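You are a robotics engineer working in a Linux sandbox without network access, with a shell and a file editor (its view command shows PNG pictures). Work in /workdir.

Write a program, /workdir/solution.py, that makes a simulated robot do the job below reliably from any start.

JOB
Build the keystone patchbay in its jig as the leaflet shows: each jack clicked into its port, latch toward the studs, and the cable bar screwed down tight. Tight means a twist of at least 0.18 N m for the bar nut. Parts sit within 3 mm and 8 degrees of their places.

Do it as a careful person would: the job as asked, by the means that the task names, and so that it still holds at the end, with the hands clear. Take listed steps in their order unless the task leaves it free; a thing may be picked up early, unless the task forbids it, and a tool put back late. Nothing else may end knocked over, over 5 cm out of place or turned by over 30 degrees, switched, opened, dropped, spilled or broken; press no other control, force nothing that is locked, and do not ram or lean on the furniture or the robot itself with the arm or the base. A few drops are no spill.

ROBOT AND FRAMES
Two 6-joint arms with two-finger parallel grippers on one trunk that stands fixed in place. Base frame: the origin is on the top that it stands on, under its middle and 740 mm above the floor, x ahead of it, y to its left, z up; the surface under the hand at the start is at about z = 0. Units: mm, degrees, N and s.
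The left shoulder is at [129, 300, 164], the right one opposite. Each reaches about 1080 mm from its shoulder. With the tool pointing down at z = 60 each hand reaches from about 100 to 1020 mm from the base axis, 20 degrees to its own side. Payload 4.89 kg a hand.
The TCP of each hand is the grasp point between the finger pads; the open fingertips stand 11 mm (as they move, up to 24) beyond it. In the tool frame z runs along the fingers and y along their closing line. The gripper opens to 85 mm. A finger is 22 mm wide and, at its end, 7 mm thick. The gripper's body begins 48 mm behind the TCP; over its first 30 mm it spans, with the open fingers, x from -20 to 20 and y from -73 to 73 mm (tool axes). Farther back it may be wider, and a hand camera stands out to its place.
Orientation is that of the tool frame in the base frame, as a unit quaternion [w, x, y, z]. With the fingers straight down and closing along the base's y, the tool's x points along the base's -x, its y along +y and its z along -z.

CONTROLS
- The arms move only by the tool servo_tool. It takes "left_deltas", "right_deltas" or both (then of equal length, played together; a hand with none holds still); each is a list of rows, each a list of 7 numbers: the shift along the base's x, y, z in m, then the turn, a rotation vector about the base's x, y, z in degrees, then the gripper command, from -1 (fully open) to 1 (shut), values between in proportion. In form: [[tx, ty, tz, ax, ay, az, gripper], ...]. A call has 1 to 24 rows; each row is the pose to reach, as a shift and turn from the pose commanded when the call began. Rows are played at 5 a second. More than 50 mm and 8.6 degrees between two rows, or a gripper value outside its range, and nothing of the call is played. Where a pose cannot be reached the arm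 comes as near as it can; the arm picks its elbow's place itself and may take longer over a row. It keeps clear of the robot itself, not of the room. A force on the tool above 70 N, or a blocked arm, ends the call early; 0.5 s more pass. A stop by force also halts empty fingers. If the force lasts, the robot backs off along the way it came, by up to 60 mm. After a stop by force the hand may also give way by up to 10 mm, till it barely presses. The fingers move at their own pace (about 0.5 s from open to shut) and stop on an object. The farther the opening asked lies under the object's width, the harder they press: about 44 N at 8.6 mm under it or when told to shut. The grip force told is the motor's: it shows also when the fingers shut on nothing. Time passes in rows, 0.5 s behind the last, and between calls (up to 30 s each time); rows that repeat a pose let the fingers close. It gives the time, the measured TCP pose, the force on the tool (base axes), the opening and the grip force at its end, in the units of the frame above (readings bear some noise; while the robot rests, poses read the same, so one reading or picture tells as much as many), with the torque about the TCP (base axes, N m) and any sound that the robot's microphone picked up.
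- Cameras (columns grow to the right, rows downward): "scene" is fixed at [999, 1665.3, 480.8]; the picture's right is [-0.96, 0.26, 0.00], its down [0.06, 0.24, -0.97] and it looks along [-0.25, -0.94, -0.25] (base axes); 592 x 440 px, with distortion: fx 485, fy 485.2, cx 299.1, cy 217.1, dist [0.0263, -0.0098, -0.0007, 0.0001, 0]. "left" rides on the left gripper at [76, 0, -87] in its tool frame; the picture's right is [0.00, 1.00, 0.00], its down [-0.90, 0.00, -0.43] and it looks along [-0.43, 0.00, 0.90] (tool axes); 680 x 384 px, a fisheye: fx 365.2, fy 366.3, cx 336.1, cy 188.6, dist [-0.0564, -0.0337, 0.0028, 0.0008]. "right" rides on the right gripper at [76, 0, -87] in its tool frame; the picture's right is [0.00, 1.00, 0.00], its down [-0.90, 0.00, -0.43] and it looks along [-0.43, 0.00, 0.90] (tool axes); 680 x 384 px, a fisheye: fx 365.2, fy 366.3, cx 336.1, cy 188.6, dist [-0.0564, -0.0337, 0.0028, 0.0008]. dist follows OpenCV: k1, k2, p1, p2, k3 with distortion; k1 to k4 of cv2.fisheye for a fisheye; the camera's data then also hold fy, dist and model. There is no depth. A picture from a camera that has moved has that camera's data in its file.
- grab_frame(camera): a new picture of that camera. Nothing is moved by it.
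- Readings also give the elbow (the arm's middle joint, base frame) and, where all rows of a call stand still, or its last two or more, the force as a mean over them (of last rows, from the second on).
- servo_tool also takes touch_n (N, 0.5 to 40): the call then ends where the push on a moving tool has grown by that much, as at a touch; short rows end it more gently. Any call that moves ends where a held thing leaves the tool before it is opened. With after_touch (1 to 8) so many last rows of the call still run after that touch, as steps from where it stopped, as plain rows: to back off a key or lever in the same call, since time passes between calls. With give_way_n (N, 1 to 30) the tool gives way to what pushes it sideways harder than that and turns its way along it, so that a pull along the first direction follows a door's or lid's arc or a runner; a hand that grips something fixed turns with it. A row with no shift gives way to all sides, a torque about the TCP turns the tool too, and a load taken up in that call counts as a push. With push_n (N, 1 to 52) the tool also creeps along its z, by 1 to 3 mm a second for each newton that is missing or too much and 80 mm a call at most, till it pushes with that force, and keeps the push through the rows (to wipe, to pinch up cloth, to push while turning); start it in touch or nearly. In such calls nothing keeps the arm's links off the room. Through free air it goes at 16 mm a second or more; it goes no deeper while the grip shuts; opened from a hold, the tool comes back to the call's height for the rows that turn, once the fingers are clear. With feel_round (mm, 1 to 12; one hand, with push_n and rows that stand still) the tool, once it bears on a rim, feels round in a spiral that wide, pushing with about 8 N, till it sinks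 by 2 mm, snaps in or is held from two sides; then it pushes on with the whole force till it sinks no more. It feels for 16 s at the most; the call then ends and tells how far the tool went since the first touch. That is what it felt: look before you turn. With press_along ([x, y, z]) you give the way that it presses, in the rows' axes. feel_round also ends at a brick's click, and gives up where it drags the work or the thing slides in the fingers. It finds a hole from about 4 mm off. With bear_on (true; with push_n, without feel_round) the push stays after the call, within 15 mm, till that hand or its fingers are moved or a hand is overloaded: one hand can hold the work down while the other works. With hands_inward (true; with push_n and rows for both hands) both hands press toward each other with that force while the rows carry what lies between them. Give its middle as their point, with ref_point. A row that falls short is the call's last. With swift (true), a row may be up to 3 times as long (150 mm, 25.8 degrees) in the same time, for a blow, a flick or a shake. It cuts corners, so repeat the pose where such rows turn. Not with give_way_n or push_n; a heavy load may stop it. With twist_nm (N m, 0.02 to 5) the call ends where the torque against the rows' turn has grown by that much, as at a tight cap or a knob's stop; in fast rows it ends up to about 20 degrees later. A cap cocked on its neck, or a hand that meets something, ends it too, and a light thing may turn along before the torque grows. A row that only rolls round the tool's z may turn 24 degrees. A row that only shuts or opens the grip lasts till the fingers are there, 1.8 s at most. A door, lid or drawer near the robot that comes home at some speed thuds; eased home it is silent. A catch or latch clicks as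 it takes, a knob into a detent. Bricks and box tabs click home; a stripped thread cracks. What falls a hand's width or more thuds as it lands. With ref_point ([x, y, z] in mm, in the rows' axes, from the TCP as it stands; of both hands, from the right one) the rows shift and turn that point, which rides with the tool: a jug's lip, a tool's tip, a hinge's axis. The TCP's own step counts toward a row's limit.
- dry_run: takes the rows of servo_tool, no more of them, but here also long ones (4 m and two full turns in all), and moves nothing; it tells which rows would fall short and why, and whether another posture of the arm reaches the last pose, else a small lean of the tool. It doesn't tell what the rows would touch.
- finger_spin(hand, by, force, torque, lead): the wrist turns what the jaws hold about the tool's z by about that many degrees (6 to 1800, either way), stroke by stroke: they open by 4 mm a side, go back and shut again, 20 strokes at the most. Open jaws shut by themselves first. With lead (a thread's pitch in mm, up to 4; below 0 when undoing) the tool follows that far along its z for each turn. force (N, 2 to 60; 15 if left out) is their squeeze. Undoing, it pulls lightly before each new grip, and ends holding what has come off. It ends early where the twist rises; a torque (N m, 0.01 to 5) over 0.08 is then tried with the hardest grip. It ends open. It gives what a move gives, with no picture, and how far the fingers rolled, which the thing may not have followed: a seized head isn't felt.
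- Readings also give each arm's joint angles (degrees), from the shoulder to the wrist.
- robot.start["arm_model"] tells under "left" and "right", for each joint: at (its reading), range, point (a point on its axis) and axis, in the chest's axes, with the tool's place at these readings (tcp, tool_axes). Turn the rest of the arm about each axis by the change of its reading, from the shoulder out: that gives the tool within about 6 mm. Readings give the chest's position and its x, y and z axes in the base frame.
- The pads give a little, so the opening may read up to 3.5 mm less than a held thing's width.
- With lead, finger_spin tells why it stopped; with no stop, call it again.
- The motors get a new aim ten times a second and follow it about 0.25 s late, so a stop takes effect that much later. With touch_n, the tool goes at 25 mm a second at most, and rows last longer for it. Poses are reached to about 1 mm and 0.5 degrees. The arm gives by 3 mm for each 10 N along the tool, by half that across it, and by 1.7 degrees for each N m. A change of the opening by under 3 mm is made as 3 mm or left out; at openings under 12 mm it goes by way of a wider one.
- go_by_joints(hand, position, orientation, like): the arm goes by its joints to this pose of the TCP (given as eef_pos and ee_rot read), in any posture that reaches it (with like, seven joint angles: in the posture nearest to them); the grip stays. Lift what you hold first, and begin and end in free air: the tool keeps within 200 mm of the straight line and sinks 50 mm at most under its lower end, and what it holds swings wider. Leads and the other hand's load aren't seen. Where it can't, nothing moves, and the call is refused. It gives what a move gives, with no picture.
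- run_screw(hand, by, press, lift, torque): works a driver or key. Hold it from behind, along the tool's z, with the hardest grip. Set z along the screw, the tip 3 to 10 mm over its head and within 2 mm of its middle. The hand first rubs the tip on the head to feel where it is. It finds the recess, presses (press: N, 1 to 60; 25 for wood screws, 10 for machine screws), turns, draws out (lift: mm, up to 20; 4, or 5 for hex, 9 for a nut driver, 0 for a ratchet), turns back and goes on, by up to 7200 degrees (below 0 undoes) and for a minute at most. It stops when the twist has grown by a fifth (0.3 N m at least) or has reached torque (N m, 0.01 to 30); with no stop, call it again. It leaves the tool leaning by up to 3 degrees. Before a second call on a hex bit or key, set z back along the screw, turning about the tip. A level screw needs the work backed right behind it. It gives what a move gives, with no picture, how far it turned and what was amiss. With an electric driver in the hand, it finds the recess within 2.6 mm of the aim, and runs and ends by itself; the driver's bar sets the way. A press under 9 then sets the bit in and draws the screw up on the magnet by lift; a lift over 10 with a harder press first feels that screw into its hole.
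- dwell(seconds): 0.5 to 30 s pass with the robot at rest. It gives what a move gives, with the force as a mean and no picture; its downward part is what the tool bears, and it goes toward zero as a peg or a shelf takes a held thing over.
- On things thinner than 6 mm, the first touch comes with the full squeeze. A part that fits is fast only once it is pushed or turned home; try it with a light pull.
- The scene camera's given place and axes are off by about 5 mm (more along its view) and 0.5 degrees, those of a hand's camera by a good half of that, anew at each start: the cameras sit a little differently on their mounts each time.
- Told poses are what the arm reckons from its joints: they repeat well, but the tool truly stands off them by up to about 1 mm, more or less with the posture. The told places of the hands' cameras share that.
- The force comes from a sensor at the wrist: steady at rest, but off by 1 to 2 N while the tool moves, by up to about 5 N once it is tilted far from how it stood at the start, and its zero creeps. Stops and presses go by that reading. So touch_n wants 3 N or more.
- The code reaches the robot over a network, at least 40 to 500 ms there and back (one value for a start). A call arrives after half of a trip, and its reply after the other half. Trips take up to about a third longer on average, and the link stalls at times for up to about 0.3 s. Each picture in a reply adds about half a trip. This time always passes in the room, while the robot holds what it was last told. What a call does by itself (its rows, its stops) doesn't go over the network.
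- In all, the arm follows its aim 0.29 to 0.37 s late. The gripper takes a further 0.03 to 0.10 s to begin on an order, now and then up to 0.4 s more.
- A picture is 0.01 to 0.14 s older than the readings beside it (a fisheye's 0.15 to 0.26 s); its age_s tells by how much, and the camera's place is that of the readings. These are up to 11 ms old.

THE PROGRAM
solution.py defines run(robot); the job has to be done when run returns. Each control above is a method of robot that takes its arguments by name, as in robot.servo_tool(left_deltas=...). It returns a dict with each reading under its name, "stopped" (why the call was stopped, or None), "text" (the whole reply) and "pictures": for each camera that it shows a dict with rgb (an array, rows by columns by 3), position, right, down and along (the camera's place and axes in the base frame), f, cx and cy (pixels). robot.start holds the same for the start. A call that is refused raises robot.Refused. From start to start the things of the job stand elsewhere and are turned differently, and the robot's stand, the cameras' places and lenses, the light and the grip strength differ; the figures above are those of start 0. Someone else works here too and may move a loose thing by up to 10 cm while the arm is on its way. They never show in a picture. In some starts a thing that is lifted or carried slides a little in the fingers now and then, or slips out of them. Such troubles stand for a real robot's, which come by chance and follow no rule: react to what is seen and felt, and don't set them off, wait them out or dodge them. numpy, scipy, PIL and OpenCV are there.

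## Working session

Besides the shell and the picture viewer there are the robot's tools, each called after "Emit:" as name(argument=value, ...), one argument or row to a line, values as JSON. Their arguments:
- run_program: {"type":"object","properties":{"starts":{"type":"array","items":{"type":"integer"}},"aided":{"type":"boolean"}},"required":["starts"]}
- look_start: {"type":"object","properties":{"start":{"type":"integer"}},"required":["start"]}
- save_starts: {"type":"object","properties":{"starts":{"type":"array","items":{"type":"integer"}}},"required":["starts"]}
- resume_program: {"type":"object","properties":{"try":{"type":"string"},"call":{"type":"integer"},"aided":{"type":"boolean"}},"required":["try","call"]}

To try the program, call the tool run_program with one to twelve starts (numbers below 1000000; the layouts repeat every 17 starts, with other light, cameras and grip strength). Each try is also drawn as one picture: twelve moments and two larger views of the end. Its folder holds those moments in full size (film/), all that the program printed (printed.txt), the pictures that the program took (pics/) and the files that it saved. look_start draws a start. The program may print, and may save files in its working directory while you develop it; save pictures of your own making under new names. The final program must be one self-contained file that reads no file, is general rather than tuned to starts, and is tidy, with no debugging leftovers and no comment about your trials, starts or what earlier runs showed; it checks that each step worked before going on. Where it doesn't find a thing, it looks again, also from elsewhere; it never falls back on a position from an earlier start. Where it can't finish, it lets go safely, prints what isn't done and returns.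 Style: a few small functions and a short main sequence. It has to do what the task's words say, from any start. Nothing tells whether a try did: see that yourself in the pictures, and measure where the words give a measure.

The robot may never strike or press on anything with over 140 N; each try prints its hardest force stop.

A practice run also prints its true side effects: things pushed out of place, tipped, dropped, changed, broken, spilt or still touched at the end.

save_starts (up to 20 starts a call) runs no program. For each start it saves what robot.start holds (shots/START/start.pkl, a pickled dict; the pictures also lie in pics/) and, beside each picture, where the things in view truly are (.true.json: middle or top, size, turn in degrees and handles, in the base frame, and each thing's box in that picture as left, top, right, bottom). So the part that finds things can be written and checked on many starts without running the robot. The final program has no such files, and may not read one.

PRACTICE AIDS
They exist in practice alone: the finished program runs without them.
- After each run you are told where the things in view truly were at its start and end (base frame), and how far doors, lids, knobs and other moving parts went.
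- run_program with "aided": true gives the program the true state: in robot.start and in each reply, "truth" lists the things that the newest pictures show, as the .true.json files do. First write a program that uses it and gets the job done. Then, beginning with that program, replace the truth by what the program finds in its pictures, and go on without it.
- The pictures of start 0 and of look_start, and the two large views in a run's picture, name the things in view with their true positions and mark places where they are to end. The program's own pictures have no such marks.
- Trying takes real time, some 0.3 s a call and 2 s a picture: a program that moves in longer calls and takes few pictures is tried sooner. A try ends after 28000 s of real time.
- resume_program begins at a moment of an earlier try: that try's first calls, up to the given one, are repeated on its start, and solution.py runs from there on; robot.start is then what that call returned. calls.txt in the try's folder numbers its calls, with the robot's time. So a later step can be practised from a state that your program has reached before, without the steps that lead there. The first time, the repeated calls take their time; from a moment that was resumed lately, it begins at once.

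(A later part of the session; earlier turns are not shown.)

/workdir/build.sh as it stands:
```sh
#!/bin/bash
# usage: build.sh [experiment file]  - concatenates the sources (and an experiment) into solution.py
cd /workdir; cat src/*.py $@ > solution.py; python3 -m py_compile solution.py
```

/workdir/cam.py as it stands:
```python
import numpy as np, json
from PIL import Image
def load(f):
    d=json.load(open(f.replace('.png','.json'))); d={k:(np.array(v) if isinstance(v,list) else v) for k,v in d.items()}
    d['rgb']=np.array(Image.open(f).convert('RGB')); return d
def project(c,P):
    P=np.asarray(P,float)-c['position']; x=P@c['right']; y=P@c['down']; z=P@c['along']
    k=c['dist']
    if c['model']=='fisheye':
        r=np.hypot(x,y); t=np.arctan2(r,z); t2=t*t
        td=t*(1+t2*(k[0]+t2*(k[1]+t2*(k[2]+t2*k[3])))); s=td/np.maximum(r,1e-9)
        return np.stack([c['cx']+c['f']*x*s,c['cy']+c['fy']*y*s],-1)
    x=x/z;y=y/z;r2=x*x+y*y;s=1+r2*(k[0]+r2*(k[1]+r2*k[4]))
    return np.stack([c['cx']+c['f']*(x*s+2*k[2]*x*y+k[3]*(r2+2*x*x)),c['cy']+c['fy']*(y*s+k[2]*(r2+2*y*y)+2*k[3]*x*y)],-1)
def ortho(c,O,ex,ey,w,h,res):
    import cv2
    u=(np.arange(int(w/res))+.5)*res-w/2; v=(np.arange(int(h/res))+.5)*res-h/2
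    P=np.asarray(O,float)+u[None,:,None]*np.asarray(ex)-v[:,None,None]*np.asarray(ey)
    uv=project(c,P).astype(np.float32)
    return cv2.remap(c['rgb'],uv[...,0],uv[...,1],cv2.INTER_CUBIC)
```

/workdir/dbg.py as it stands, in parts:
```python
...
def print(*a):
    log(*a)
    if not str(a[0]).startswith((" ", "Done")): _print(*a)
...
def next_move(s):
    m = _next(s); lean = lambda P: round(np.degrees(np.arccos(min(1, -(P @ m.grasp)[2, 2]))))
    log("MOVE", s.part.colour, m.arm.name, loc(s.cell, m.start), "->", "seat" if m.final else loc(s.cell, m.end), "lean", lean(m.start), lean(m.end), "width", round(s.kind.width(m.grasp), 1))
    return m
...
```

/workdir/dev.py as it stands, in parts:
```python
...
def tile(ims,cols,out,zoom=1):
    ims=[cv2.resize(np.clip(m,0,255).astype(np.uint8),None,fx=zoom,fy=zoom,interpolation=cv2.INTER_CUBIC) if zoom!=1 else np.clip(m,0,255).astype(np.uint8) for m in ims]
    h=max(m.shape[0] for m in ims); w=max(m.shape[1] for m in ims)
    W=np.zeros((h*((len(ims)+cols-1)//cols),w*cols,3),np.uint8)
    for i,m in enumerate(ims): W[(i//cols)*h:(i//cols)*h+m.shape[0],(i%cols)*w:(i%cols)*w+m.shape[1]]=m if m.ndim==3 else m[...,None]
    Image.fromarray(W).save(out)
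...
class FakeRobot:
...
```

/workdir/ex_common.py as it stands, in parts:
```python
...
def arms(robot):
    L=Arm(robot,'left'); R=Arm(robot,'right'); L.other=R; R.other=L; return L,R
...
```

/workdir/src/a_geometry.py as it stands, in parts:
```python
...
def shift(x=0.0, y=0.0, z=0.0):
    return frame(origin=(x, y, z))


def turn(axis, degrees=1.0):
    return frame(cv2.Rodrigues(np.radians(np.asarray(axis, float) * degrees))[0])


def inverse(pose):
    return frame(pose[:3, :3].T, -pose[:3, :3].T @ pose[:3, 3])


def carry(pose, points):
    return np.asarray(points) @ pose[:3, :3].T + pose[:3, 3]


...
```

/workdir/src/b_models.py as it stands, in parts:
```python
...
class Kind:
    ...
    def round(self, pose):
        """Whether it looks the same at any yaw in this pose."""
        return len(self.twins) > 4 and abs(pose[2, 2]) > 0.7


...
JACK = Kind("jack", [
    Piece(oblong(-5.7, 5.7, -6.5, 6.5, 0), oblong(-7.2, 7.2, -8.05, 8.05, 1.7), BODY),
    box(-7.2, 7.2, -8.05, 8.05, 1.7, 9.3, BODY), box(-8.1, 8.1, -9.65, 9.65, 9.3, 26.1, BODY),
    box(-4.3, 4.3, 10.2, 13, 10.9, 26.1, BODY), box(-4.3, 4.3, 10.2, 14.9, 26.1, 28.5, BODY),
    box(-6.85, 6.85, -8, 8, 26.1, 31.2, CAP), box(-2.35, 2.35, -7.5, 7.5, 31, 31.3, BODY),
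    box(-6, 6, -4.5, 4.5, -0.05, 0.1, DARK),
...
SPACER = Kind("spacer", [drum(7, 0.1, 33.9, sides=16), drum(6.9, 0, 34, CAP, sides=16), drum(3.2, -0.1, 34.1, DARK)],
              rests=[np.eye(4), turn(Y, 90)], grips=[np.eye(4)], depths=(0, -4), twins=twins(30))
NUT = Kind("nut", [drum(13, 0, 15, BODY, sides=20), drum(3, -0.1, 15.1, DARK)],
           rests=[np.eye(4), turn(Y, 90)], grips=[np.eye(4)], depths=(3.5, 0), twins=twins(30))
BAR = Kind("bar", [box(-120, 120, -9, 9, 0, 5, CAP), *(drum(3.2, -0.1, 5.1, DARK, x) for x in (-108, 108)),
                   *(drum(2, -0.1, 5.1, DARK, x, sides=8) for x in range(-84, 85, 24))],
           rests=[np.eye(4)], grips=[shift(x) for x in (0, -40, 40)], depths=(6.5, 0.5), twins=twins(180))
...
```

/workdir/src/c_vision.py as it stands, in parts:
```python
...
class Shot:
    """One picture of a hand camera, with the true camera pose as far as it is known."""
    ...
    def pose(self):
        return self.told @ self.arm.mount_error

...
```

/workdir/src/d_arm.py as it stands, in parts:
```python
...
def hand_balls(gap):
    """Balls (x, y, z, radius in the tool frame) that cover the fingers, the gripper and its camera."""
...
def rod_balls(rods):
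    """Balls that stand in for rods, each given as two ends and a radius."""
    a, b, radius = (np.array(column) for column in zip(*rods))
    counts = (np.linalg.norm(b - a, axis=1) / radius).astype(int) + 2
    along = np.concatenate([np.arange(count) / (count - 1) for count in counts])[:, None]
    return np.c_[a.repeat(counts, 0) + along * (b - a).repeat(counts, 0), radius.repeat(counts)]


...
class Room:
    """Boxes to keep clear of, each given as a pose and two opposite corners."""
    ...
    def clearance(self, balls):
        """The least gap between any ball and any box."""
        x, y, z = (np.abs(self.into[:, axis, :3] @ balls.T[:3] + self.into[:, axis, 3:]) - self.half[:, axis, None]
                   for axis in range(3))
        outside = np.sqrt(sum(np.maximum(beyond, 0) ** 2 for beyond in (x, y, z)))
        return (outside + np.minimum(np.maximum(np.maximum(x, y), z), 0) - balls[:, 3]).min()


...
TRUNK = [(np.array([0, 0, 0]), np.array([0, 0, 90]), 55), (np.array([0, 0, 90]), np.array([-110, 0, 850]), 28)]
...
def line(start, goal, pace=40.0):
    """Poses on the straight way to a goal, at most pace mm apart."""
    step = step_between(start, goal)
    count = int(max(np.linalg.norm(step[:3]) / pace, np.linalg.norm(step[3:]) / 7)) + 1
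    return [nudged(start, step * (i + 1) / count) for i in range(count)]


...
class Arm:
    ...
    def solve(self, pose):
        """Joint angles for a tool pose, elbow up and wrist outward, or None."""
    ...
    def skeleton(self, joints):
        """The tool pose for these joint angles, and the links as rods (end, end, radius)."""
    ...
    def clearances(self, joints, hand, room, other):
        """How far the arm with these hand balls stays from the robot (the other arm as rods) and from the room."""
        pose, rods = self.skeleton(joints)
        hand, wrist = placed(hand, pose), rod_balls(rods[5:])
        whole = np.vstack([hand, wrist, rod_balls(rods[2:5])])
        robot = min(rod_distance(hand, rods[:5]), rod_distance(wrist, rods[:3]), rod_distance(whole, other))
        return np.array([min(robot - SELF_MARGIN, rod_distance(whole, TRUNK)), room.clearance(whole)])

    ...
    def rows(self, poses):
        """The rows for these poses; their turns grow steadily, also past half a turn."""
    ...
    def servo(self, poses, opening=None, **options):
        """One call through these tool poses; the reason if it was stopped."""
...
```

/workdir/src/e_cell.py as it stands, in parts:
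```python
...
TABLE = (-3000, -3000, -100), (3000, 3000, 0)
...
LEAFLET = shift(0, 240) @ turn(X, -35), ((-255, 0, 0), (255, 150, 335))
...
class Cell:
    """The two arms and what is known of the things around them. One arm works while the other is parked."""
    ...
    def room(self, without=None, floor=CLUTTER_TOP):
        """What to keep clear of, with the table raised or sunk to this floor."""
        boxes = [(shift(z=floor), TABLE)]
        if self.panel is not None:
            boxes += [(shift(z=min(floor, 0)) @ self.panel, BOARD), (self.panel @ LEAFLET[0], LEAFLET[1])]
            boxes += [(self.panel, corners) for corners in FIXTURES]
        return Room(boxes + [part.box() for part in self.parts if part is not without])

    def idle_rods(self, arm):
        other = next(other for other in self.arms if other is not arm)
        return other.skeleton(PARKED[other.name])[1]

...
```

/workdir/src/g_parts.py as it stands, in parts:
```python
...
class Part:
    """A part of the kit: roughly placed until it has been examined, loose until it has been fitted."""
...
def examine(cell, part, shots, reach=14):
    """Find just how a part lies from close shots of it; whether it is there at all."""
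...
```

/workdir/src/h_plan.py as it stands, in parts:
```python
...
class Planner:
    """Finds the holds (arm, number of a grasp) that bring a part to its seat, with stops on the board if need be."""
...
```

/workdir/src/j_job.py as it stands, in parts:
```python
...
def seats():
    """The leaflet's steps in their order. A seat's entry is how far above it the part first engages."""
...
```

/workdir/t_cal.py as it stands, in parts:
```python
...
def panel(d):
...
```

```bash
cd /workdir; for s in 17 19; do echo == $s; grep -E "MOVE.*seat|   panel|push_n|Done|Trying|fell" runs/020_start$s/log.txt | cut -c1-150; done; sed -n '/^ 47[0-9]/,/^ 497/p' runs/020_start17/log.txt | cut -c1-170
```

```text
== 17
  96    213  MOVE blue left [-135.5  -66.3   23.6] -> seat lean 0 0 width 24.6
 108    240     panel [ 1.1 -0.6  0.  -0.   0.  -0.2]
 112    248    servo_ {'push_n': 25} z 47.4 F [-6.6, -1.5, 18.0] Tz 0.03 gap 24.8  heard: snap
 115    253  Done: the blue jack in port 1.
 160    349  MOVE blue left [-45.1  73.8  23.7] -> seat lean 0 0 width 24.6
 171    370     panel [ 1.5 -0.   0.  -0.   0.  -0.3]
 175    379    servo_ {'push_n': 25} z 47.3 F [-4.6, -3.1, 24.3] Tz -0.02 gap 24.8  heard: snap
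 178    384  Done: the blue jack in port 2.
 344    785  MOVE orange left [-46.3  72.   23.7] -> seat lean 0 0 width 24.6
 355    806     panel [ 1.8  0.2  0.  -0.   0.  -0.2]
 359    814    servo_ {'push_n': 25} z 47.0 F [-7.0, -1.9, 17.8] Tz 0.0 gap 24.8  heard: snap
 362    819  Done: the orange jack in port 3.
 389    876  MOVE orange right [-0.6 72.2 23.7] -> seat lean 0 0 width 24.6
 405    918     panel [-0.1 -0.1  0.  -0.  -0.  -0.1]
 409    926    servo_ {'push_n': 25} z 47.9 F [-0.4, -1.9, 24.3] Tz 0.03 gap 24.8  heard: snap
 412    932  Done: the orange jack in port 7.
 458   1038  MOVE green right [89.8 73.9 23.7] -> seat lean 0 0 width 24.6
 471   1070     panel [ 1.  -0.4  0.  -0.   0.  -0.1]
 475   1079    servo_ {'push_n': 25} z 47.4 F [-3.6, -2.7, 21.2] Tz 0.01 gap 24.8  heard: snap
 478   1084  Trying again, since the right arm did not get through: it fell short.
 486   1096  MOVE green right [-12.3  -2.1  23.7] -> seat lean 0 0 width 24.6
 497   1118     panel [ 0.3  2.2 -0.   0.  -0.   0.2]
 501   1127    servo_ {'push_n': 25} z 54.1 F [-2.3, -7.4, 21.5] Tz 0.02 gap 24.8 
 502   1142    servo_ {'push_n': 35, 'feel_round': 3} z 49.8 F [0.8, 0.7, -0.6] Tz -0.01 gap 24.8 stopped in row 6 (right hand): it sank and bears aga
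 503   1144    servo_ {'push_n': 50} z 45.5 F [-3.5, -15.6, 43.0] Tz 0.03 gap 24.4 
 503   1144  Trying again, since the jack did not click in.
 512   1158  MOVE green right [-5.6 -4.  23.7] -> seat lean 0 0 width 24.6
 523   1179     panel [ 1.8  1.5  0.  -0.   0.  -1.1]
 527   1188    servo_ {'push_n': 25} z 47.1 F [-1.5, -1.2, 13.4] Tz 0.03 gap 24.4 
 528   1197    servo_ {'push_n': 35, 'feel_round': 3} z 47.3 F [0.7, 0.2, -0.5] Tz 0.02 gap 24.4 stopped in row 6 (right hand): it sank and bears agai
 529   1199    servo_ {'push_n': 50} z 45.6 F [-5.6, -13.9, 43.4] Tz 0.1 gap 24.4 
 529   1199  Trying again, since the jack did not click in.
 560   1266  MOVE green right [-2.6 78.4 23.7] -> seat lean 0 0 width 24.6
 565   1278  Trying again, since the fingers met something on the way to the green jack.
== 19
 114    267  MOVE blue left [-135.9  -66.5   23.7] -> seat lean 0 0 width 24.6
 126    294     panel [ 0.7 -0.6  0.   0.   0.  -0.5]
 130    303    servo_ {'push_n': 25} z 47.2 F [-5.4, -1.5, 16.0] Tz -0.01 gap 24.7  heard: snap
 133    308  Done: the blue jack in port 1.
 179    415  MOVE blue left [-45.6  73.8  23.7] -> seat lean 0 0 width 24.6
 190    438     panel [ 0.9 -0.8  0.   0.  -0.  -0.6]
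 194    446    servo_ {'push_n': 25} z 47.4 F [-7.1, -2.7, 17.0] Tz -0.01 gap 24.7  heard: snap
 197    452  Done: the blue jack in port 2.
 222    507  MOVE orange left [-45.1  72.2  23.7] -> seat lean 0 0 width 24.6
 233    528     panel [ 0.8 -1.   0.   0.  -0.  -0.6]
 237    537    servo_ {'push_n': 25} z 46.8 F [-5.9, -4.7, 24.4] Tz 0.01 gap 24.7  heard: snap
 240    542  Done: the orange jack in port 3.
 269    612  MOVE orange right [135.2  72.8  23.7] -> seat lean 0 0 width 24.6
 282    645     panel [-0.1 -0.3  0.  -0.  -0.  -0.2]
 286    654    servo_ {'push_n': 25} z 48.0 F [-2.4, -8.2, 25.1] Tz 0.04 gap 24.7  heard: snap
 289    659  Done: the orange jack in port 7.
 314    714  MOVE green right [172.4  15.   23.7] -> seat lean 0 0 width 24.6
 326    740     panel [ 0.1 -0.9  0.   0.  -0.  -0.2]
 330    749    servo_ {'push_n': 25} z 47.7 F [-2.4, -7.2, 25.8] Tz 0.03 gap 24.7  heard: snap
 333    754  Done: the green jack in port 4.
 379    868  MOVE green right [135.2  72.8  23.7] -> seat lean 0 0 width 24.6
 392    902     panel [-0.3  0.1  0.  -0.   0.  -0.2]
 396    911    servo_ {'push_n': 25} z 47.7 F [-2.2, -2.3, 20.8] Tz 0.03 gap 24.7  heard: snap
 399    916  Done: the green jack in port 8.
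 430    989  MOVE red right [-1.  72.3 23.7] -> seat lean 0 0 width 24.6
 446   1038     panel [-0.  -0.2  0.   0.  -0.  -0.2]
 450   1046    servo_ {'push_n': 25} z 47.3 F [-1.6, -7.7, 23.7] Tz 0.05 gap 24.7  heard: snap
 453   1052  Done: the red jack in port 6.
 483   1122  MOVE white left [-45.1  72.5  23.7] -> seat lean 0 0 width 24.6
 494   1145     panel [ 0.3 -1.1 -0.   0.  -0.  -0.7]
 498   1153    servo_ {'push_n': 25} z 51.9 F [-5.4, -0.1, 18.2] Tz -0.02 gap 24.7 
 499   1168    servo_ {'push_n': 35, 'feel_round': 3} z 51.0 F [0.0, 1.9, 7.0] Tz -0.04 gap 24.7  chest axes: [[1.0, 0.0, 0.0001], [0.0, 1.0, 0.0001],
 500   1170    servo_ {'push_n': 50} z 51.0 F [-0.2, 1.7, 6.8] Tz -0.04 gap 24.7 
 500   1170  Trying again, since the jack did not click in.
 605   1376  Trying again, since no white jack was found.
 690   1560  Trying again, since no white jack was found.
 773   1722  Trying again, since no white jack was found.
 471   1070  held gap 24.8 | panel jack true-est [ 0.2 -0.5  0.7] tilt 1 est 0
 471   1070  seen_at [-0.4 -0.3  0.   0.  -0.   0.5] | panel jack true-est [ 0.6 -0.2  0.7] tilt 1 est 0
 471   1070     slide [ 0.5 -0.1 -0.   0.   0.   0.5]
 471   1070     panel [ 1.  -0.4  0.  -0.   0.  -0.1]
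 474   1077    servo_ {'touch_n': 5} z 54.4 F [0.5, 1.1, 1.1] Tz -0.01 gap 24.8 stopped in row 6 (right hand): the force on the tool changed by as much as was asked; the 
 475   1079    servo_ {'push_n': 25} z 47.4 F [-3.6, -2.7, 21.2] Tz 0.01 gap 24.8  heard: snap
 478   1084  Trying again, since the right arm did not get through: it fell short.
 480   1088  LOCATE the green jack in port 4
 486   1096  examine green True [-12.3  -2.1  23.7] flat | panel jack true-est [ 0.4 -0.7  1.3] tilt 2 est 0
 486   1096  MOVE green right [-12.3  -2.1  23.7] -> seat lean 0 0 width 24.6
 489   1106  seen_at [-0.4  0.   0.   0.  -0.  -0.3] | panel jack true-est [ 0.7 -0.7  1.3] tilt 2 est 0
 491   1112    servo_ {'touch_n': 6} z 46.8 F [0.4, 0.1, 0.4] Tz 0.01 gap 41.2 
 493   1113  held gap 24.8 | panel jack true-est [ 0.4 -0.9  1.1] tilt 2 est 0
 493   1113  seen_at [-0.2 -0.3  0.   0.   0.   0.6] | panel jack true-est [ 0.7 -0.6  1.3] tilt 2 est 0
 497   1118  held gap 24.8 | panel jack true-est [ 0.2 -0.4  0.9] tilt 2 est 0
```

View /workdir/runs/020_start19/film.png

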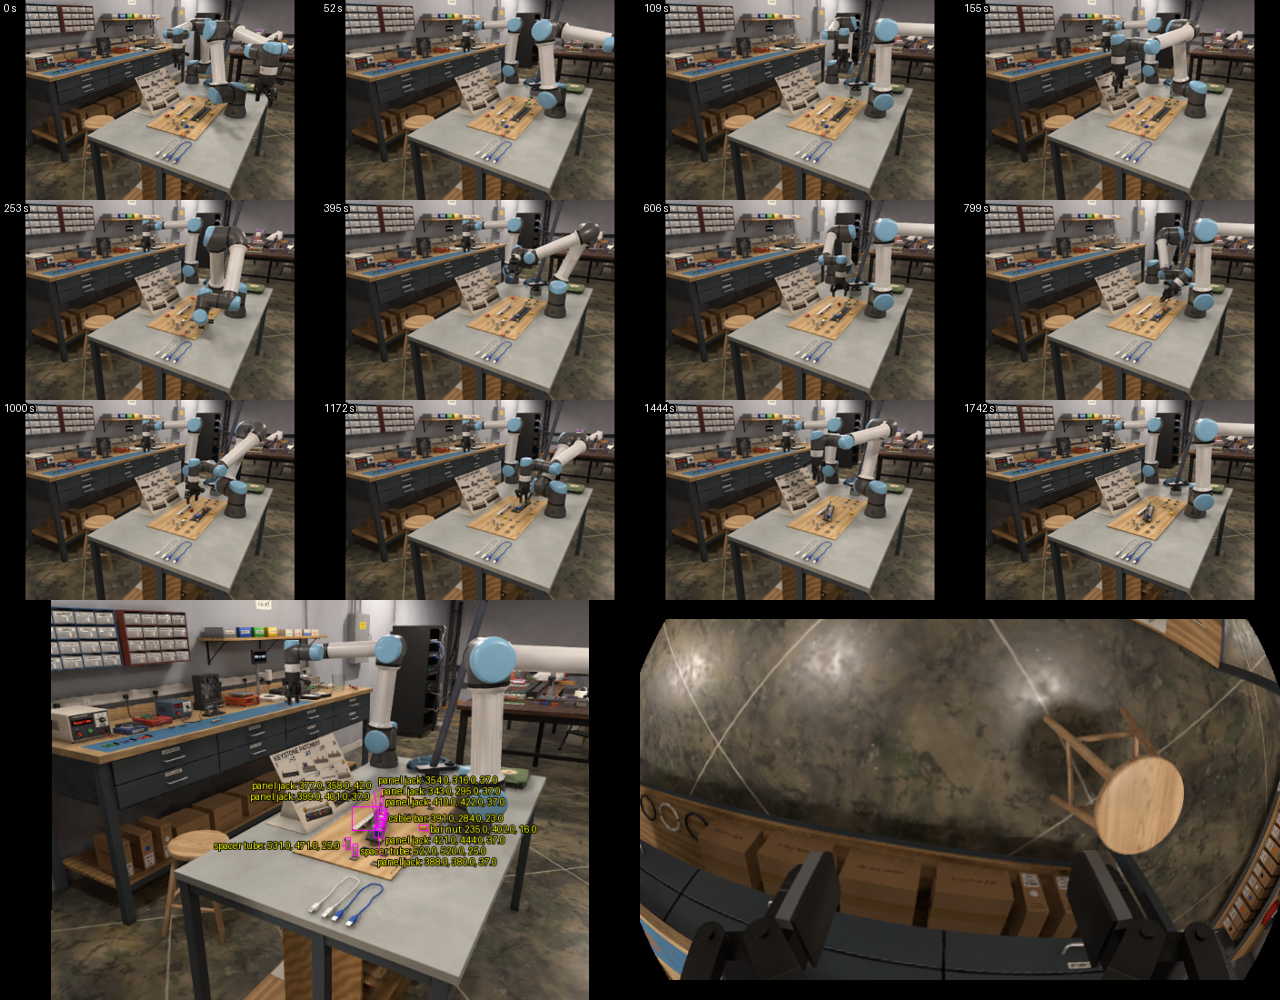

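```bash
cd /workdir; grep -B4 -A1 "no clear way" runs/020_start18/log.txt | cut -c1-200 | head -12; cat > ex9.py <<'E'


np.set_printoptions(suppress=True,precision=1,linewidth=200)
def run(robot):
    cell=Cell(robot); A=min(cell.arms,key=lambda a:a.pose[2,3]); A.opening=0
    def say(tag):
        r=A.reply; print(tag,A.pose[:3,3],'aim',A.aim[:3,3],'F',A.force,'gap',A.gap,[l[:330] for l in r['text'].split('\n') if not l.startswith(('left','right','chest','time'))])
    say('start'); print(A.joints, A.clearances(A.joints,hand_balls(25),Room([(np.eye(4),TABLE)]),cell.idle_rods(A)))
    for dz in (-8,-16,55): print(dz,robot.dry_run(**{A.name+'_deltas':A.rows(line(A.aim,shift(z=dz)@A.aim,10))})['text'][:400])
    A.servo([A.aim]*6,push_n=25); say('push')
    A.servo([A.pose]*2); say('unload')
    A.servo([A.aim]*3,39); say('open')
    A.servo(line(A.aim,shift(z=55)@A.aim,20)); say('up')
E
./build.sh ex9.py
```

```text
 159    305  LOCATE the orange jack in port 3
 165    313  examine white True [-203.7   20.5   16.1] flat | panel jack true-est [-0.7 -0.3  0.9] tilt 90 est 90
 165    313  examine orange True [-173.8  -33.6   16.1] flat | panel jack true-est [-0.4 -0.4  0.9] tilt 90 est 90
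 165    313  MOVE orange right [-173.8  -33.6   16.1] -> [-45.   72.   23.7] lean 45 45 width 24.6
 174    327  Trying again, since the right arm finds no clear way.
 176    331  LOCATE the orange jack in port 3
 187    356  examine orange True [-173.5  -33.7   16.1] flat | panel jack true-est [-0.1 -0.3  0.9] tilt 90 est 90
 187    356  MOVE orange right [-173.5  -33.7   16.1] -> [-45.   72.   23.7] lean 45 45 width 24.6
 196    367  Trying again, since the right arm finds no clear way.
 198    371  LOCATE the orange jack in port 3
 209    396  examine orange True [-173.4  -33.4   16.1] flat | panel jack true-est [-0.3  0.   0.9] tilt 90 est 90
 209    396  MOVE orange right [-173.4  -33.4   16.1] -> [-45.   72.   23.7] lean 45 45 width 24.6
```

Emit:
resume_program(
  try="020_start17",
  call=474,
)

```text
start 17: the program ran to its end; ended at 1085 s after 7 calls; force stops 0; side effects: none; picture: runs/021_start17/film.png
truly, at the start (base frame, mm): spacer tube middle [469.0, 469.0, 25.0], turned -79.0 degrees; spacer tube middle [534.0, 310.0, 25.0], turned -91.0 degrees; cable bar middle [390.0, 284.0, 23.0], turned -135.0 degrees; panel jack middle [372.0, 555.0, 17.0], turned -169.0 degrees; panel jack middle [488.0, 252.0, 17.0], turned 98.0 degrees; panel jack middle [583.0, 533.0, 17.0], turned -146.0 degrees; panel jack middle [219.0, 56.0, 17.0], turned 55.0 degrees; panel jack middle [499.0, 678.0, 9.0], turned 4.0 degrees; panel jack middle [529.0, 639.0, 13.0], turned 45.0 degrees; panel jack middle [163.0, 263.0, 17.0], turned -110.0 degrees; panel jack middle [120.0, 207.0, 18.0], turned -83.0 degrees; bar nut middle [293.0, 158.0, 16.0], turned -115.0 degrees; bar nut middle [61.0, 75.0, 8.0], turned -117.0 degrees; patchbay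 leaflet middle [535.0, 99.0, 133.0], turned -136.0 degrees; patchbay kit board middle [348.0, 327.0, 10.0], turned -135.0 degrees; blue network lead middle [567.0, 749.0, 3.0]
truly, at the end (base frame, mm): spacer tube middle [469.0, 469.0, 25.0], turned -79.0 degrees; spacer tube middle [534.0, 311.0, 25.0], turned -91.0 degrees; cable bar middle [391.0, 285.0, 23.0], turned -135.0 degrees; panel jack middle [356.0, 437.0, 25.0], turned -135.0 degrees; panel jack middle [339.0, 420.0, 24.0], turned -134.0 degrees; panel jack middle [254.0, 335.0, 25.0], turned -135.0 degrees; panel jack middle [219.0, 56.0, 17.0], turned 55.0 degrees; panel jack middle [499.0, 678.0, 9.0], turned 4.0 degrees; panel jack middle [530.0, 640.0, 13.0], turned 45.0 degrees; panel jack middle [322.0, 403.0, 25.0], turned -134.0 degrees; panel jack middle [305.0, 386.0, 25.0], turned -134.0 degrees; bar nut middle [295.0, 161.0, 16.0], turned -115.0 degrees; bar nut middle [61.0, 75.0, 8.0], turned -117.0 degrees; keystone panel middle [299.0, 376.0, 35.0], turned -135.0 degrees; patchbay kit board middle [348.0, 327.0, 10.0], turned -135.0 degrees; patchbay leaflet middle [535.0, 99.0, 133.0], turned -136.0 degrees
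start [304.5 386.1  54.1] aim [304.5 386.1  54.1] F [0.5 1.1 1.1] gap 24.8 ['hardest press of base, trunk or arm so far: 81 N', 'stops so far: 3', "stopped in row 6 (right hand): the force on the tool changed by as much as was asked; the commanded pose now lies on the row's line, as far along as the tool got"]
[  64.    56.1   49.6  106.    90.  -162. ] [47.  29.1]
-8 every row is in reach
-16 every row is in reach
55 every row is in reach
push [304.7 386.8  47.5] aim [305.  387.5  41.3] F [-1.6 -3.4 21.6] gap 24.8 ['heard: snap', 'hardest press of base, trunk or arm so far: 81 N', 'stops so far: 3']
unload [304.7 386.7  47.5] aim [304.7 386.8  47.5] F [0.4 3.4 9.8] gap 24.8 ['hardest press of base, trunk or arm so far: 81 N', 'stops so far: 3']
open [304.7 386.6  47.5] aim [304.7 386.8  47.5] F [0.2 0.2 0. ] gap 39.2 ['hardest press of base, trunk or arm so far: 81 N', 'stops so far: 3']
up [304.3 385.1  96.4] aim [304.7 386.8 102.5] F [ 0.3  0.  -0.9] gap 39.2 ['hardest press of base, trunk or arm so far: 81 N', 'stops so far: 3']
```

Emit:
resume_program(
  try="020_start19",
  call=497,
)

```text
start 19: the program ran to its end; ended at 1160 s after 7 calls; force stops 0; side effects: none; picture: runs/022_start19/film.png
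truly, at the start (base frame, mm): spacer tube middle [530.0, 471.0, 25.0], turned 16.0 degrees; spacer tube middle [522.0, 520.0, 25.0], turned 176.0 degrees; cable bar middle [390.0, 284.0, 23.0], turned -135.0 degrees; panel jack middle [471.0, 533.0, 17.0], turned -152.0 degrees; panel jack middle [465.0, 225.0, 17.0], turned 156.0 degrees; panel jack middle [524.0, 627.0, 17.0], turned 49.0 degrees; panel jack middle [87.0, 95.0, 13.0], turned -135.0 degrees; panel jack middle [461.0, 468.0, 17.0], turned 69.0 degrees; panel jack middle [544.0, 351.0, 17.0], turned -107.0 degrees; panel jack middle [246.0, 82.0, 17.0], turned -21.0 degrees; panel jack middle [173.0, 228.0, 17.0], turned -108.0 degrees; bar nut middle [432.0, 418.0, 16.0], turned 132.0 degrees; bar nut middle [235.0, 402.0, 16.0], turned 130.0 degrees; patchbay leaflet middle [550.0, 113.0, 133.0], turned -136.0 degrees; patchbay kit board middle [348.0, 327.0, 10.0], turned -135.0 degrees; keystone panel middle [298.0, 376.0, 35.0], turned -135.0 degrees
truly, at the end (base frame, mm): spacer tube middle [530.0, 471.0, 25.0], turned 16.0 degrees; spacer tube middle [522.0, 520.0, 25.0], turned 176.0 degrees; cable bar middle [390.0, 284.0, 23.0], turned -135.0 degrees; panel jack middle [356.0, 437.0, 25.0], turned -136.0 degrees; panel jack middle [339.0, 420.0, 25.0], turned -135.0 degrees; panel jack middle [322.0, 403.0, 24.0], turned -134.0 degrees; panel jack middle [237.0, 319.0, 25.0], turned -135.0 degrees; panel jack middle [288.0, 369.0, 28.0], turned -134.0 degrees; panel jack middle [271.0, 352.0, 25.0], turned -135.0 degrees; panel jack middle [254.0, 335.0, 25.0], turned -135.0 degrees; panel jack middle [305.0, 386.0, 25.0], turned -135.0 degrees; bar nut middle [432.0, 418.0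, 16.0], turned 132.0 degrees; bar nut middle [235.0, 402.0, 16.0], turned 130.0 degrees; keystone panel middle [298.0, 376.0, 35.0], turned -135.0 degrees; patchbay kit board middle [348.0, 327.0, 10.0], turned -135.0 degrees; patchbay leaflet middle [550.0, 113.0, 133.0], turned -136.0 degrees
start [287.6 368.8  54.1] aim [287.6 368.8  54.1] F [-0.1 -0.4  0.3] gap 24.7 ["stopped in row 6 (left hand): the force on the tool changed by as much as was asked; the commanded pose now lies on the row's line, as far along as the tool got"]
[ -22.3  -32.6  157.7  125.    90.  -156.3] [ 9.9 30.4]
-8 every row is in reach
-16 left hand would fall short: row 2 (row 2: the arm would meet the robot's body; short by 8.0 mm and 0.0 degrees; no clear posture reaches the last pose from here; it does with the tool turned by [10.0, 11.0, 0.0] degrees about the base axes)
55 every row is in reach
push [287.7 369.1  51.8] aim [288.7 369.3  46.3] F [-7.1 -1.8 18.7] gap 24.7 []
unload [287.3 369.1  51.7] aim [287.7 369.1  51.8] F [2.3 1.4 1.5] gap 24.7 []
open [287.3 369.1  51.7] aim [287.7 369.1  51.8] F [-0.4 -0.7 -0.5] gap 39.5 []
up [286.2 368.3 106. ] aim [287.7 369.1 106.8] F [-0.3 -0.3 -1.4] gap 39.5 []
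```

```bash
cd /workdir; sed -n '/^ 178 /,/^ 344 /p' runs/020_start17/log.txt | grep -v "seen_at\|LOCATE" | cut -c1-190; sed -n '462,480p' runs/020_start17/calls.txt; cat runs/020_start17/printed.txt | tail -3
```

```text
 178    384  Done: the blue jack in port 2.
 185    397  examine green True [245.4  -6.8  16.2] flat | panel jack true-est [-1.   0.1  1.9] tilt 90 est 90
 185    397  examine orange True [175.4 -17.   16.1] flat | panel jack true-est [0.4 0.  0.9] tilt 90 est 90
 185    397  MOVE orange right [175.4 -17.   16.1] -> [-45.   72.   23.7] lean 30 60 width 24.6
 194    432    servo_ {'touch_n': 6} z 36.5 F [-0.2, -1.1, -1.1] Tz -0.08 gap 40.8 
 200    446    servo_ {'touch_n': 4} z 63.6 F [-1.3, 4.7, -0.7] Tz -0.59 gap 24.8 stopped in row 4 (right hand): the arm was blocked (forearm on something outside); the com
 208    460  examine orange True [-67.8  83.6  15.5] LEANING | panel jack true-est [ 1.3 -0.3  1.5] tilt 90 est 91
 208    460  MOVE orange right [-67.8  83.6  15.5] -> [-45.   72.   16.1] lean 1 0 width 24.6
 213    483    servo_ {'touch_n': 6} z 35.9 F [-0.1, 0.4, 0.2] Tz 0.03 gap 40.4 
 219    494    servo_ {'touch_n': 4} z 36.3 F [0.5, 0.5, 1.0] Tz -0.01 gap 24.8 stopped in row 9 (right hand): the force on the tool changed by as much as was asked; the 
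 227    505  examine orange True [-44.8  72.4  16.1] flat | panel jack true-est [0.4 0.3 0.9] tilt 90 est 90
 227    505  MOVE orange right [-44.8  72.4  16.1] -> [-45.   72.   23.7] lean 30 60 width 24.6
 232    520    servo_ {'touch_n': 6} z 36.3 F [-0.6, 1.3, 0.6] Tz 0.06 gap 40.0 
 239    536    servo_ {'touch_n': 4} z 52.2 F [-1.4, 4.2, 0.1] Tz -0.54 gap 24.8 stopped in row 5 (right hand): the arm was blocked (forearm on something outside); the com
 247    550  examine orange True [-67.8  76.7  16.1] flat | panel jack true-est [ 1.3 -0.2  0.9] tilt 90 est 90
 247    550  MOVE orange right [-67.8  76.7  16.1] -> [-45.   72.   16.1] lean 0 0 width 31.4
 253    579    servo_ {'touch_n': 6} z 35.7 F [0.2, 0.3, 0.1] Tz 0.02 gap 47.2 
 260    597    servo_ {'touch_n': 4} z 35.7 F [0.3, 0.3, 1.6] Tz 0.01 gap 31.6 stopped in row 8 (right hand): the force on the tool changed by as much as was asked; the 
 268    608  examine orange True [-44.8  71.6  16.1] flat | panel jack true-est [-0.  -0.2  0.9] tilt 90 est 90
 268    608  MOVE orange right [-44.8  71.6  16.1] -> [-45.   72.   23.7] lean 30 60 width 24.6
 273    621    servo_ {'touch_n': 6} z 36.8 F [-0.2, 2.8, 1.3] Tz -0.08 gap 40.4 
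 280    637    servo_ {'touch_n': 4} z 51.4 F [-1.8, 4.6, 0.4] Tz -0.6 gap 24.8 stopped in row 5 (right hand): the arm was blocked (forearm on something outside); the com
 288    650  examine orange False [-46.3  70.9  37. ] flat | panel jack true-est [ 30.4   0.1 -20. ] tilt 90 est 0
 294    660  spotted [('white', 0, 130, 0.0), ('green', 283, 170, 0.96), ('red', -347, -21, 0.96), ('orange', -310, 89, 0.88), ('white', 131, -112, 0.56), ('white', -354, -68, 0.95), ('yello
 300    670  examine orange True [-67.2  91.6  16.1] flat | panel jack true-est [ 1.  -0.2  0.9] tilt 90 est 90
 300    670  MOVE orange left [-67.2  91.6  16.1] -> [-45.   72.   16.1] lean 0 0 width 24.6
 309    710    servo_ {'touch_n': 6} z 36.3 F [0.8, 0.3, 0.6] Tz -0.02 gap 40.8 
 315    721    servo_ {'touch_n': 4} z 36.5 F [1.3, 0.5, 1.7] Tz -0.01 gap 24.8 stopped in row 8 (left hand): the force on the tool changed by as much as was asked; the c
 323    733  examine orange True [-45.1  72.   16.1] flat | panel jack true-est [ 0.5 -0.2  0.9] tilt 90 est 90
 323    733  MOVE orange left [-45.1  72.   16.1] -> [-45.   72.   23.7] lean 30 60 width 24.6
 328    749    servo_ {'touch_n': 6} z 36.2 F [2.6, -0.6, 0.9] Tz 0.15 gap 40.8 
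 336    771    servo_ {'touch_n': 4} z 39.4 F [3.2, -0.4, 3.1] Tz 0.38 gap 24.8 stopped in row 7 (left hand): the force on the tool changed by as much as was asked; the c
 344    785  examine orange True [-46.3  72.   23.7] flat | panel jack true-est [-0.3 -0.1  0.3] tilt 0 est 0
462 1048.3 s servo_tool
463 1051.5 s servo_tool
464 1053.3 s servo_tool
465 1053.6 s grab_frame
466 1055.9 s servo_tool
467 1056.6 s dry_run
468 1062.2 s servo_tool
469 1067.9 s servo_tool
470 1070.0 s servo_tool
471 1070.3 s grab_frame
472 1072.5 s servo_tool
473 1073.9 s servo_tool
474 1076.6 s servo_tool
475 1078.8 s servo_tool
476 1080.3 s servo_tool
477 1082.5 s servo_tool
478 1084.4 s servo_tool
479 1086.2 s servo_tool
480 1088.1 s servo_tool
Trying again, since the fingers met something on the way to the green jack.
Not done: the green jack in port 4, the green jack in port 8, the red jack in port 6, the white jack in port 5, the spacer on stud 1, the spacer on stud 2, the cable bar on the spacers, the nut on stud 1, the nut on stud 2.
sim 1290.6 real 1905 calls 570
```

```bash
cd /workdir; cat >> dev.py <<'E'
KINDN={k.name:k for k in (JACK,NUT,SPACER,BAR)}
def restore(cell,m):
    cell.panel=m['panel']; cell.arms.sort(key=lambda a:m['order'].index(a.name)); cell.parts=[]
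    for a in cell.arms: a.mount_error,a.wood,a.aim,a.opening,a.tare=m['arms'][a.name]
    for n,c,pose,score,ex,flat,fit in m['parts']:
        p=Part(KINDN[n],c,pose,score); p.examined,p.flat,p.fitted=ex,flat,fit; cell.parts.append(p)
def loadtry(d,call):
    shots,marks=pickle.load(open(d+'/data.pkl','rb')); cell=Cell(FakeRobot()); restore(cell,([m for m in marks if m['call']<=call] or marks)[-1 if marks[0]['call']<=call else 0]); arms={a.name:a for a in cell.arms}; S={}
    files=sorted(f for f in glob.glob(d+'/pics/*.png') if '/000_' not in f)
    for v,f in zip(shots,files):
        if abs(v['call']-call)>40: continue
        for n,j in v['joints']: arms[n].joints=j
        arms[v['name']].gap=v['gap']; s=S[v['call']]=Shot(dict(v['lens'],rgb=np.array(Image.open(f).convert('RGB'))),arms[v['name']],TRUNK+[r for a in cell.arms for r in a.skeleton(a.joints)[1][:6]]); s.v=v
    for v in shots:
        if v['call']<=call:
            for n,j in v['joints']: arms[n].joints=j
    return cell,S
def local(cell,p): return carry(inverse(cell.panel),p)
E
cat > t7.py <<'E'
from dev import *
cell,S=loadtry('runs/020_start17',227)
p=[p for p in cell.parts if p.colour=='orange' and p.score==2][0]; examine(cell,p,[S[c] for c in sorted(S) if c<=227][-2:])
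seat=list(seats())[2]; m=Planner(cell,p,seat).next_move(); A=m.arm
for dz in (15,0):
    q=A.solve(shift(z=dz)@m.end@m.grasp); print(q); _,rods=A.skeleton(q)
    for k,r in enumerate(rods): print(k,local(cell,r[0]),local(cell,r[1]),r[2],round(Room([(cell.panel@LEAFLET[0],LEAFLET[1])]).clearance(rod_balls([r]))),round(cell.room(floor=0).clearance(rod_balls([r]))))
print([t for t in pickle.load(open('shots/17/start.pkl','rb')).get('truth',[])][:0] if glob.glob('shots/17') else '')
E
python3 t7.py; grep -h -A12 leaflet shots/0/pics/*scene*.true.json shots/0/*.true.json 2>/dev/null | tr -d ' \n' | cut -c1-400
cat > ex10.py <<'E'


def run(robot):
    from PIL import Image
    print(robot.start['right_joint angles'],robot.start['right_elbow'],robot.start['text'][-300:])
    for c in ('scene','left'): Image.fromarray(robot.grab_frame(camera=c)['pictures'][c]['rgb']).save(c+'.png')
E
./build.sh ex10.py
```

```text
[  68.16   56.58   84.37  194.67  122.35 -158.55]
0 [735.14 387.57   0.31] [735.09 387.52 184.31] 64 416 -64
1 [749.68 352.44 164.31] [795.72 241.62 164.3 ] 56 439 108
2 [788.05 260.09 164.3 ] [460.4  123.91 398.23] 50 332 114
3 [417.8  226.41 398.24] [463.85 115.6  398.23] 57 233 233
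4 [410.13 244.88 398.24] [182.19 150.2   93.7 ] 36 91 35
5 [174.51 168.67  93.71] [230.92  32.92  93.69] 44 68 27
6 [236.39  35.2   85.63] [170.78   7.92 182.33] 44 178 22
7 [192.92   5.53 184.27] [109.52  28.83 134.26] 44 206 29
[  68.16   58.17   83.97  195.85  122.35 -158.55]
0 [735.14 387.57   0.31] [735.09 387.52 184.31] 64 416 -64
1 [749.68 352.44 164.31] [795.72 241.62 164.3 ] 56 439 108
2 [788.05 260.09 164.3 ] [454.52 121.47 388.28] 50 327 114
3 [411.93 223.97 388.29] [457.97 113.16 388.28] 57 226 226
4 [404.25 242.44 388.29] [182.19 150.21  78.7 ] 36 83 20
5 [174.52 168.68  78.71] [230.93  32.93  78.69] 44 60 12
6 [236.39  35.2   70.63] [170.78   7.92 167.33] 44 173 8
7 [192.93   5.54 169.27] [109.53  28.83 119.26] 44 199 14

{"time_s":0.0,"things":[{"name":"spacertube","centre":[469.0,469.0,25.0],"size":[14.0,14.0,34.0],"yaw":-79.0,"tilt":0,"foot_top_z":[8.0,42.0],"box":[368,259,374,271]},{"name":"spacertube","centre":[534.0,310.0,25.0],"size":[14.0,14.0,34.0],"yaw":-91.0,"tilt":0,"foot_top_z":[8.0,42.0],"box":[328,245,333,257]},{"name":"cablebar","centre":[390.0,284.0,23.0],"size":[240.0,18.0,5.0],"yaw":-135.0,"tilt"
```

Emit:
resume_program(
  try="020_start17",
  call=200,
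)

```text
start 17: the program ran to its end; ended at 448 s after 2 calls; force stops 0; side effects: pp jack6 is still touched; picture: runs/023_start17/film.png
truly, at the start (base frame, mm): spacer tube middle [469.0, 469.0, 25.0], turned -79.0 degrees; spacer tube middle [534.0, 310.0, 25.0], turned -91.0 degrees; cable bar middle [390.0, 284.0, 23.0], turned -135.0 degrees; panel jack middle [372.0, 555.0, 17.0], turned -169.0 degrees; panel jack middle [488.0, 252.0, 17.0], turned 98.0 degrees; panel jack middle [583.0, 533.0, 17.0], turned -146.0 degrees; panel jack middle [219.0, 56.0, 17.0], turned 55.0 degrees; panel jack middle [499.0, 678.0, 9.0], turned 4.0 degrees; panel jack middle [529.0, 639.0, 13.0], turned 45.0 degrees; panel jack middle [163.0, 263.0, 17.0], turned -110.0 degrees; panel jack middle [120.0, 207.0, 18.0], turned -83.0 degrees; bar nut middle [293.0, 158.0, 16.0], turned -115.0 degrees; bar nut middle [61.0, 75.0, 8.0], turned -117.0 degrees; patchbay leaflet middle [535.0, 99.0, 133.0], turned -136.0 degrees; patchbay kit board middle [348.0, 327.0, 10.0], turned -135.0 degrees; blue network lead middle [567.0, 749.0, 3.0]
truly, at the end (base frame, mm): spacer tube middle [469.0, 469.0, 25.0], turned -79.0 degrees; spacer tube middle [534.0, 311.0, 25.0], turned -91.0 degrees; cable bar middle [390.0, 284.0, 23.0], turned -135.0 degrees; panel jack middle [356.0, 438.0, 25.0], turned -135.0 degrees; panel jack middle [340.0, 421.0, 24.0], turned -134.0 degrees; panel jack middle [583.0, 533.0, 17.0], turned -146.0 degrees; panel jack middle [499.0, 678.0, 9.0], turned 4.0 degrees; panel jack middle [529.0, 640.0, 13.0], turned 45.0 degrees; panel jack middle [379.0, 357.0, 49.0], turned -149.0 degrees; panel jack middle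 [120.0, 207.0, 18.0], turned -83.0 degrees; bar nut middle [61.0, 75.0, 8.0], turned -117.0 degrees; patchbay kit board middle [348.0, 327.0, 10.0], turned -135.0 degrees; keystone panel middle [299.0, 376.0, 35.0], turned -135.0 degrees; patchbay leaflet middle [535.0, 99.0, 133.0], turned -136.0 degrees; battery kit board middle [359.0, 316.0, -351.0], turned -135.0 degrees; white network lead middle [616.0, 700.0, 3.0]
[68.3, 55.8, 0.0, 84.7, 195.0, 122.5, -158.7] [184.2, -91.0, 402.9] p to 80 N
chest position: [-0.0, -0.2, 163.9]
chest axes: [[1.0, 0.0, 0.0], [0.0, 1.0, 0.0], [0.0, 0.0, 1.0]]
hardest press of base, trunk or arm so far: 79 N
stops so far: 1
stopped in row 4 (right hand): the arm was blocked (forearm on something outside); the commanded pose is now the measured one
```

```bash
cd /workdir; ls runs/023_start17 runs/023_start17/film; python3 - <<'E'
from dev import *
import json
a=np.array(Image.open('runs/023_start17/scene.png').convert('RGB'))
tile([a[60:330,150:520]],1,'v/a.png',3)
T=json.load(open(glob.glob('shots/0/pics/*scene*.true.json')[0]))['things']
P=shift(298.1,375.8,0)@turn(Z,-134.7)
for t in T:
    if t['name'] not in('panel jack','spacer tube','bar nut'): print(t['name'],carry(inverse(P),t['centre']).round(),t.get('size'),t.get('yaw'),t.get('foot_top_z'))
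E
```

```text
runs/023_start17:
calls.txt
film
film.png
left.png
pics
printed.txt
scene.png
solution.py

runs/023_start17/film:
00_0s.png
01_27s.png
02_51s.png
03_79s.png
04_106s.png
05_130s.png
06_166s.png
07_197s.png
08_251s.png
09_327s.png
10_382s.png
11_448s.png
cable bar [  1. 130.  23.] [240.0, 18.0, 5.0] -135.0 [20.0, 25.0]
patchbay leaflet [ 30. 363. 133.] [420.0, 193.0, 265.0] -136.0 [0.0, 265.0]
keystone panel [-0. -0. 35.] [254.0, 54.0, 54.0] -135.0 [8.0, 62.0]
patchbay kit board [-0. 70. 10.] [680.0, 340.0, 20.0] -135.0 [0.0, 20.0]
```

View /workdir/v/a.png

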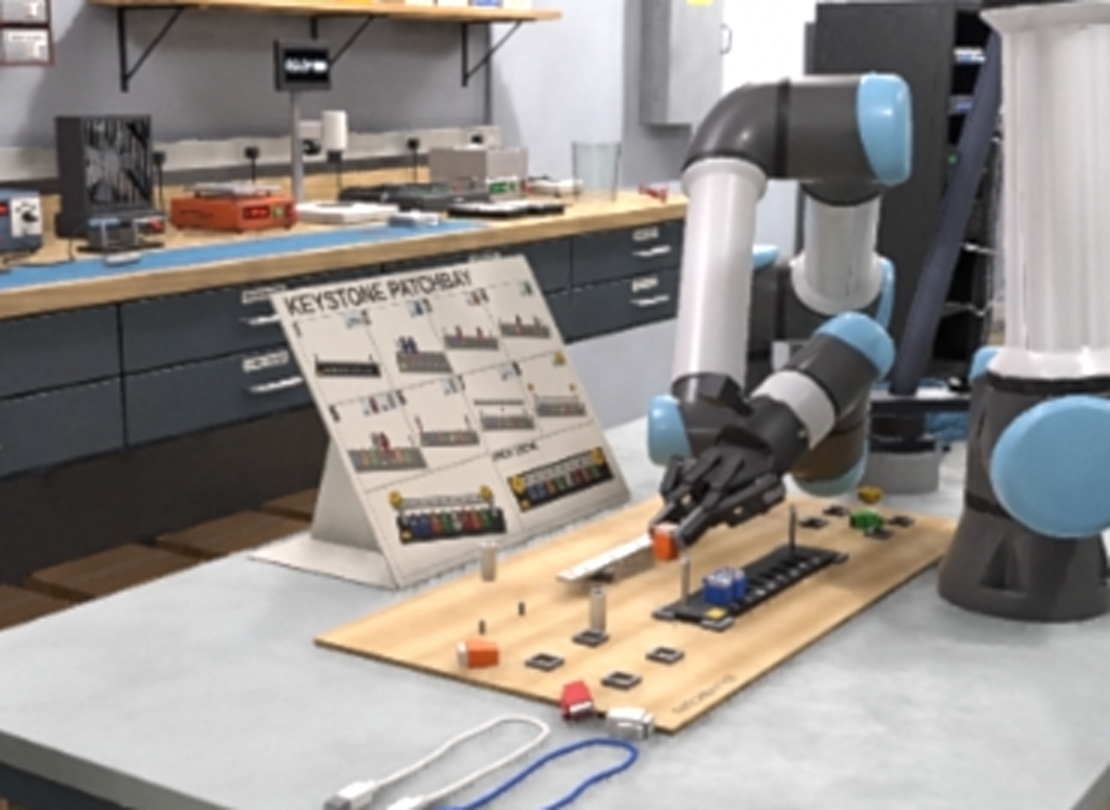

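```bash
cd /workdir; cat > ex9.py <<'E'


np.set_printoptions(suppress=True,precision=1,linewidth=200)
def run(robot):
    cell=Cell(robot); A=min(cell.arms,key=lambda a:a.pose[2,3]); A.opening=0
    def say(tag):
        r=A.reply; print(tag,r['time_s'],A.pose[:3,3],'aim',A.aim[:3,3],'F',A.force,'gap',A.gap,A.joints,[l[:200] for l in r['text'].split('\n') if not l.startswith(('left','right','chest','time','hardest','stops so'))])
    A.servo([A.aim]*6,push_n=25); say('push')
    A.servo([A.pose]*2); say('unload')
    A.servo([A.aim]*3); say('wait')
    A.servo([A.aim]*3,39); say('open')
    for i in range(5):
        A.servo([shift(z=11)@A.aim]*2); say('up')
    A.servo([A.aim]*5); say('wait')
    A.servo([shift(z=30)@A.aim]*3); say('up')
    print([(a.name,a.joints) for a in cell.arms])
E
./build.sh ex9.py
```

```text
(no output)
```

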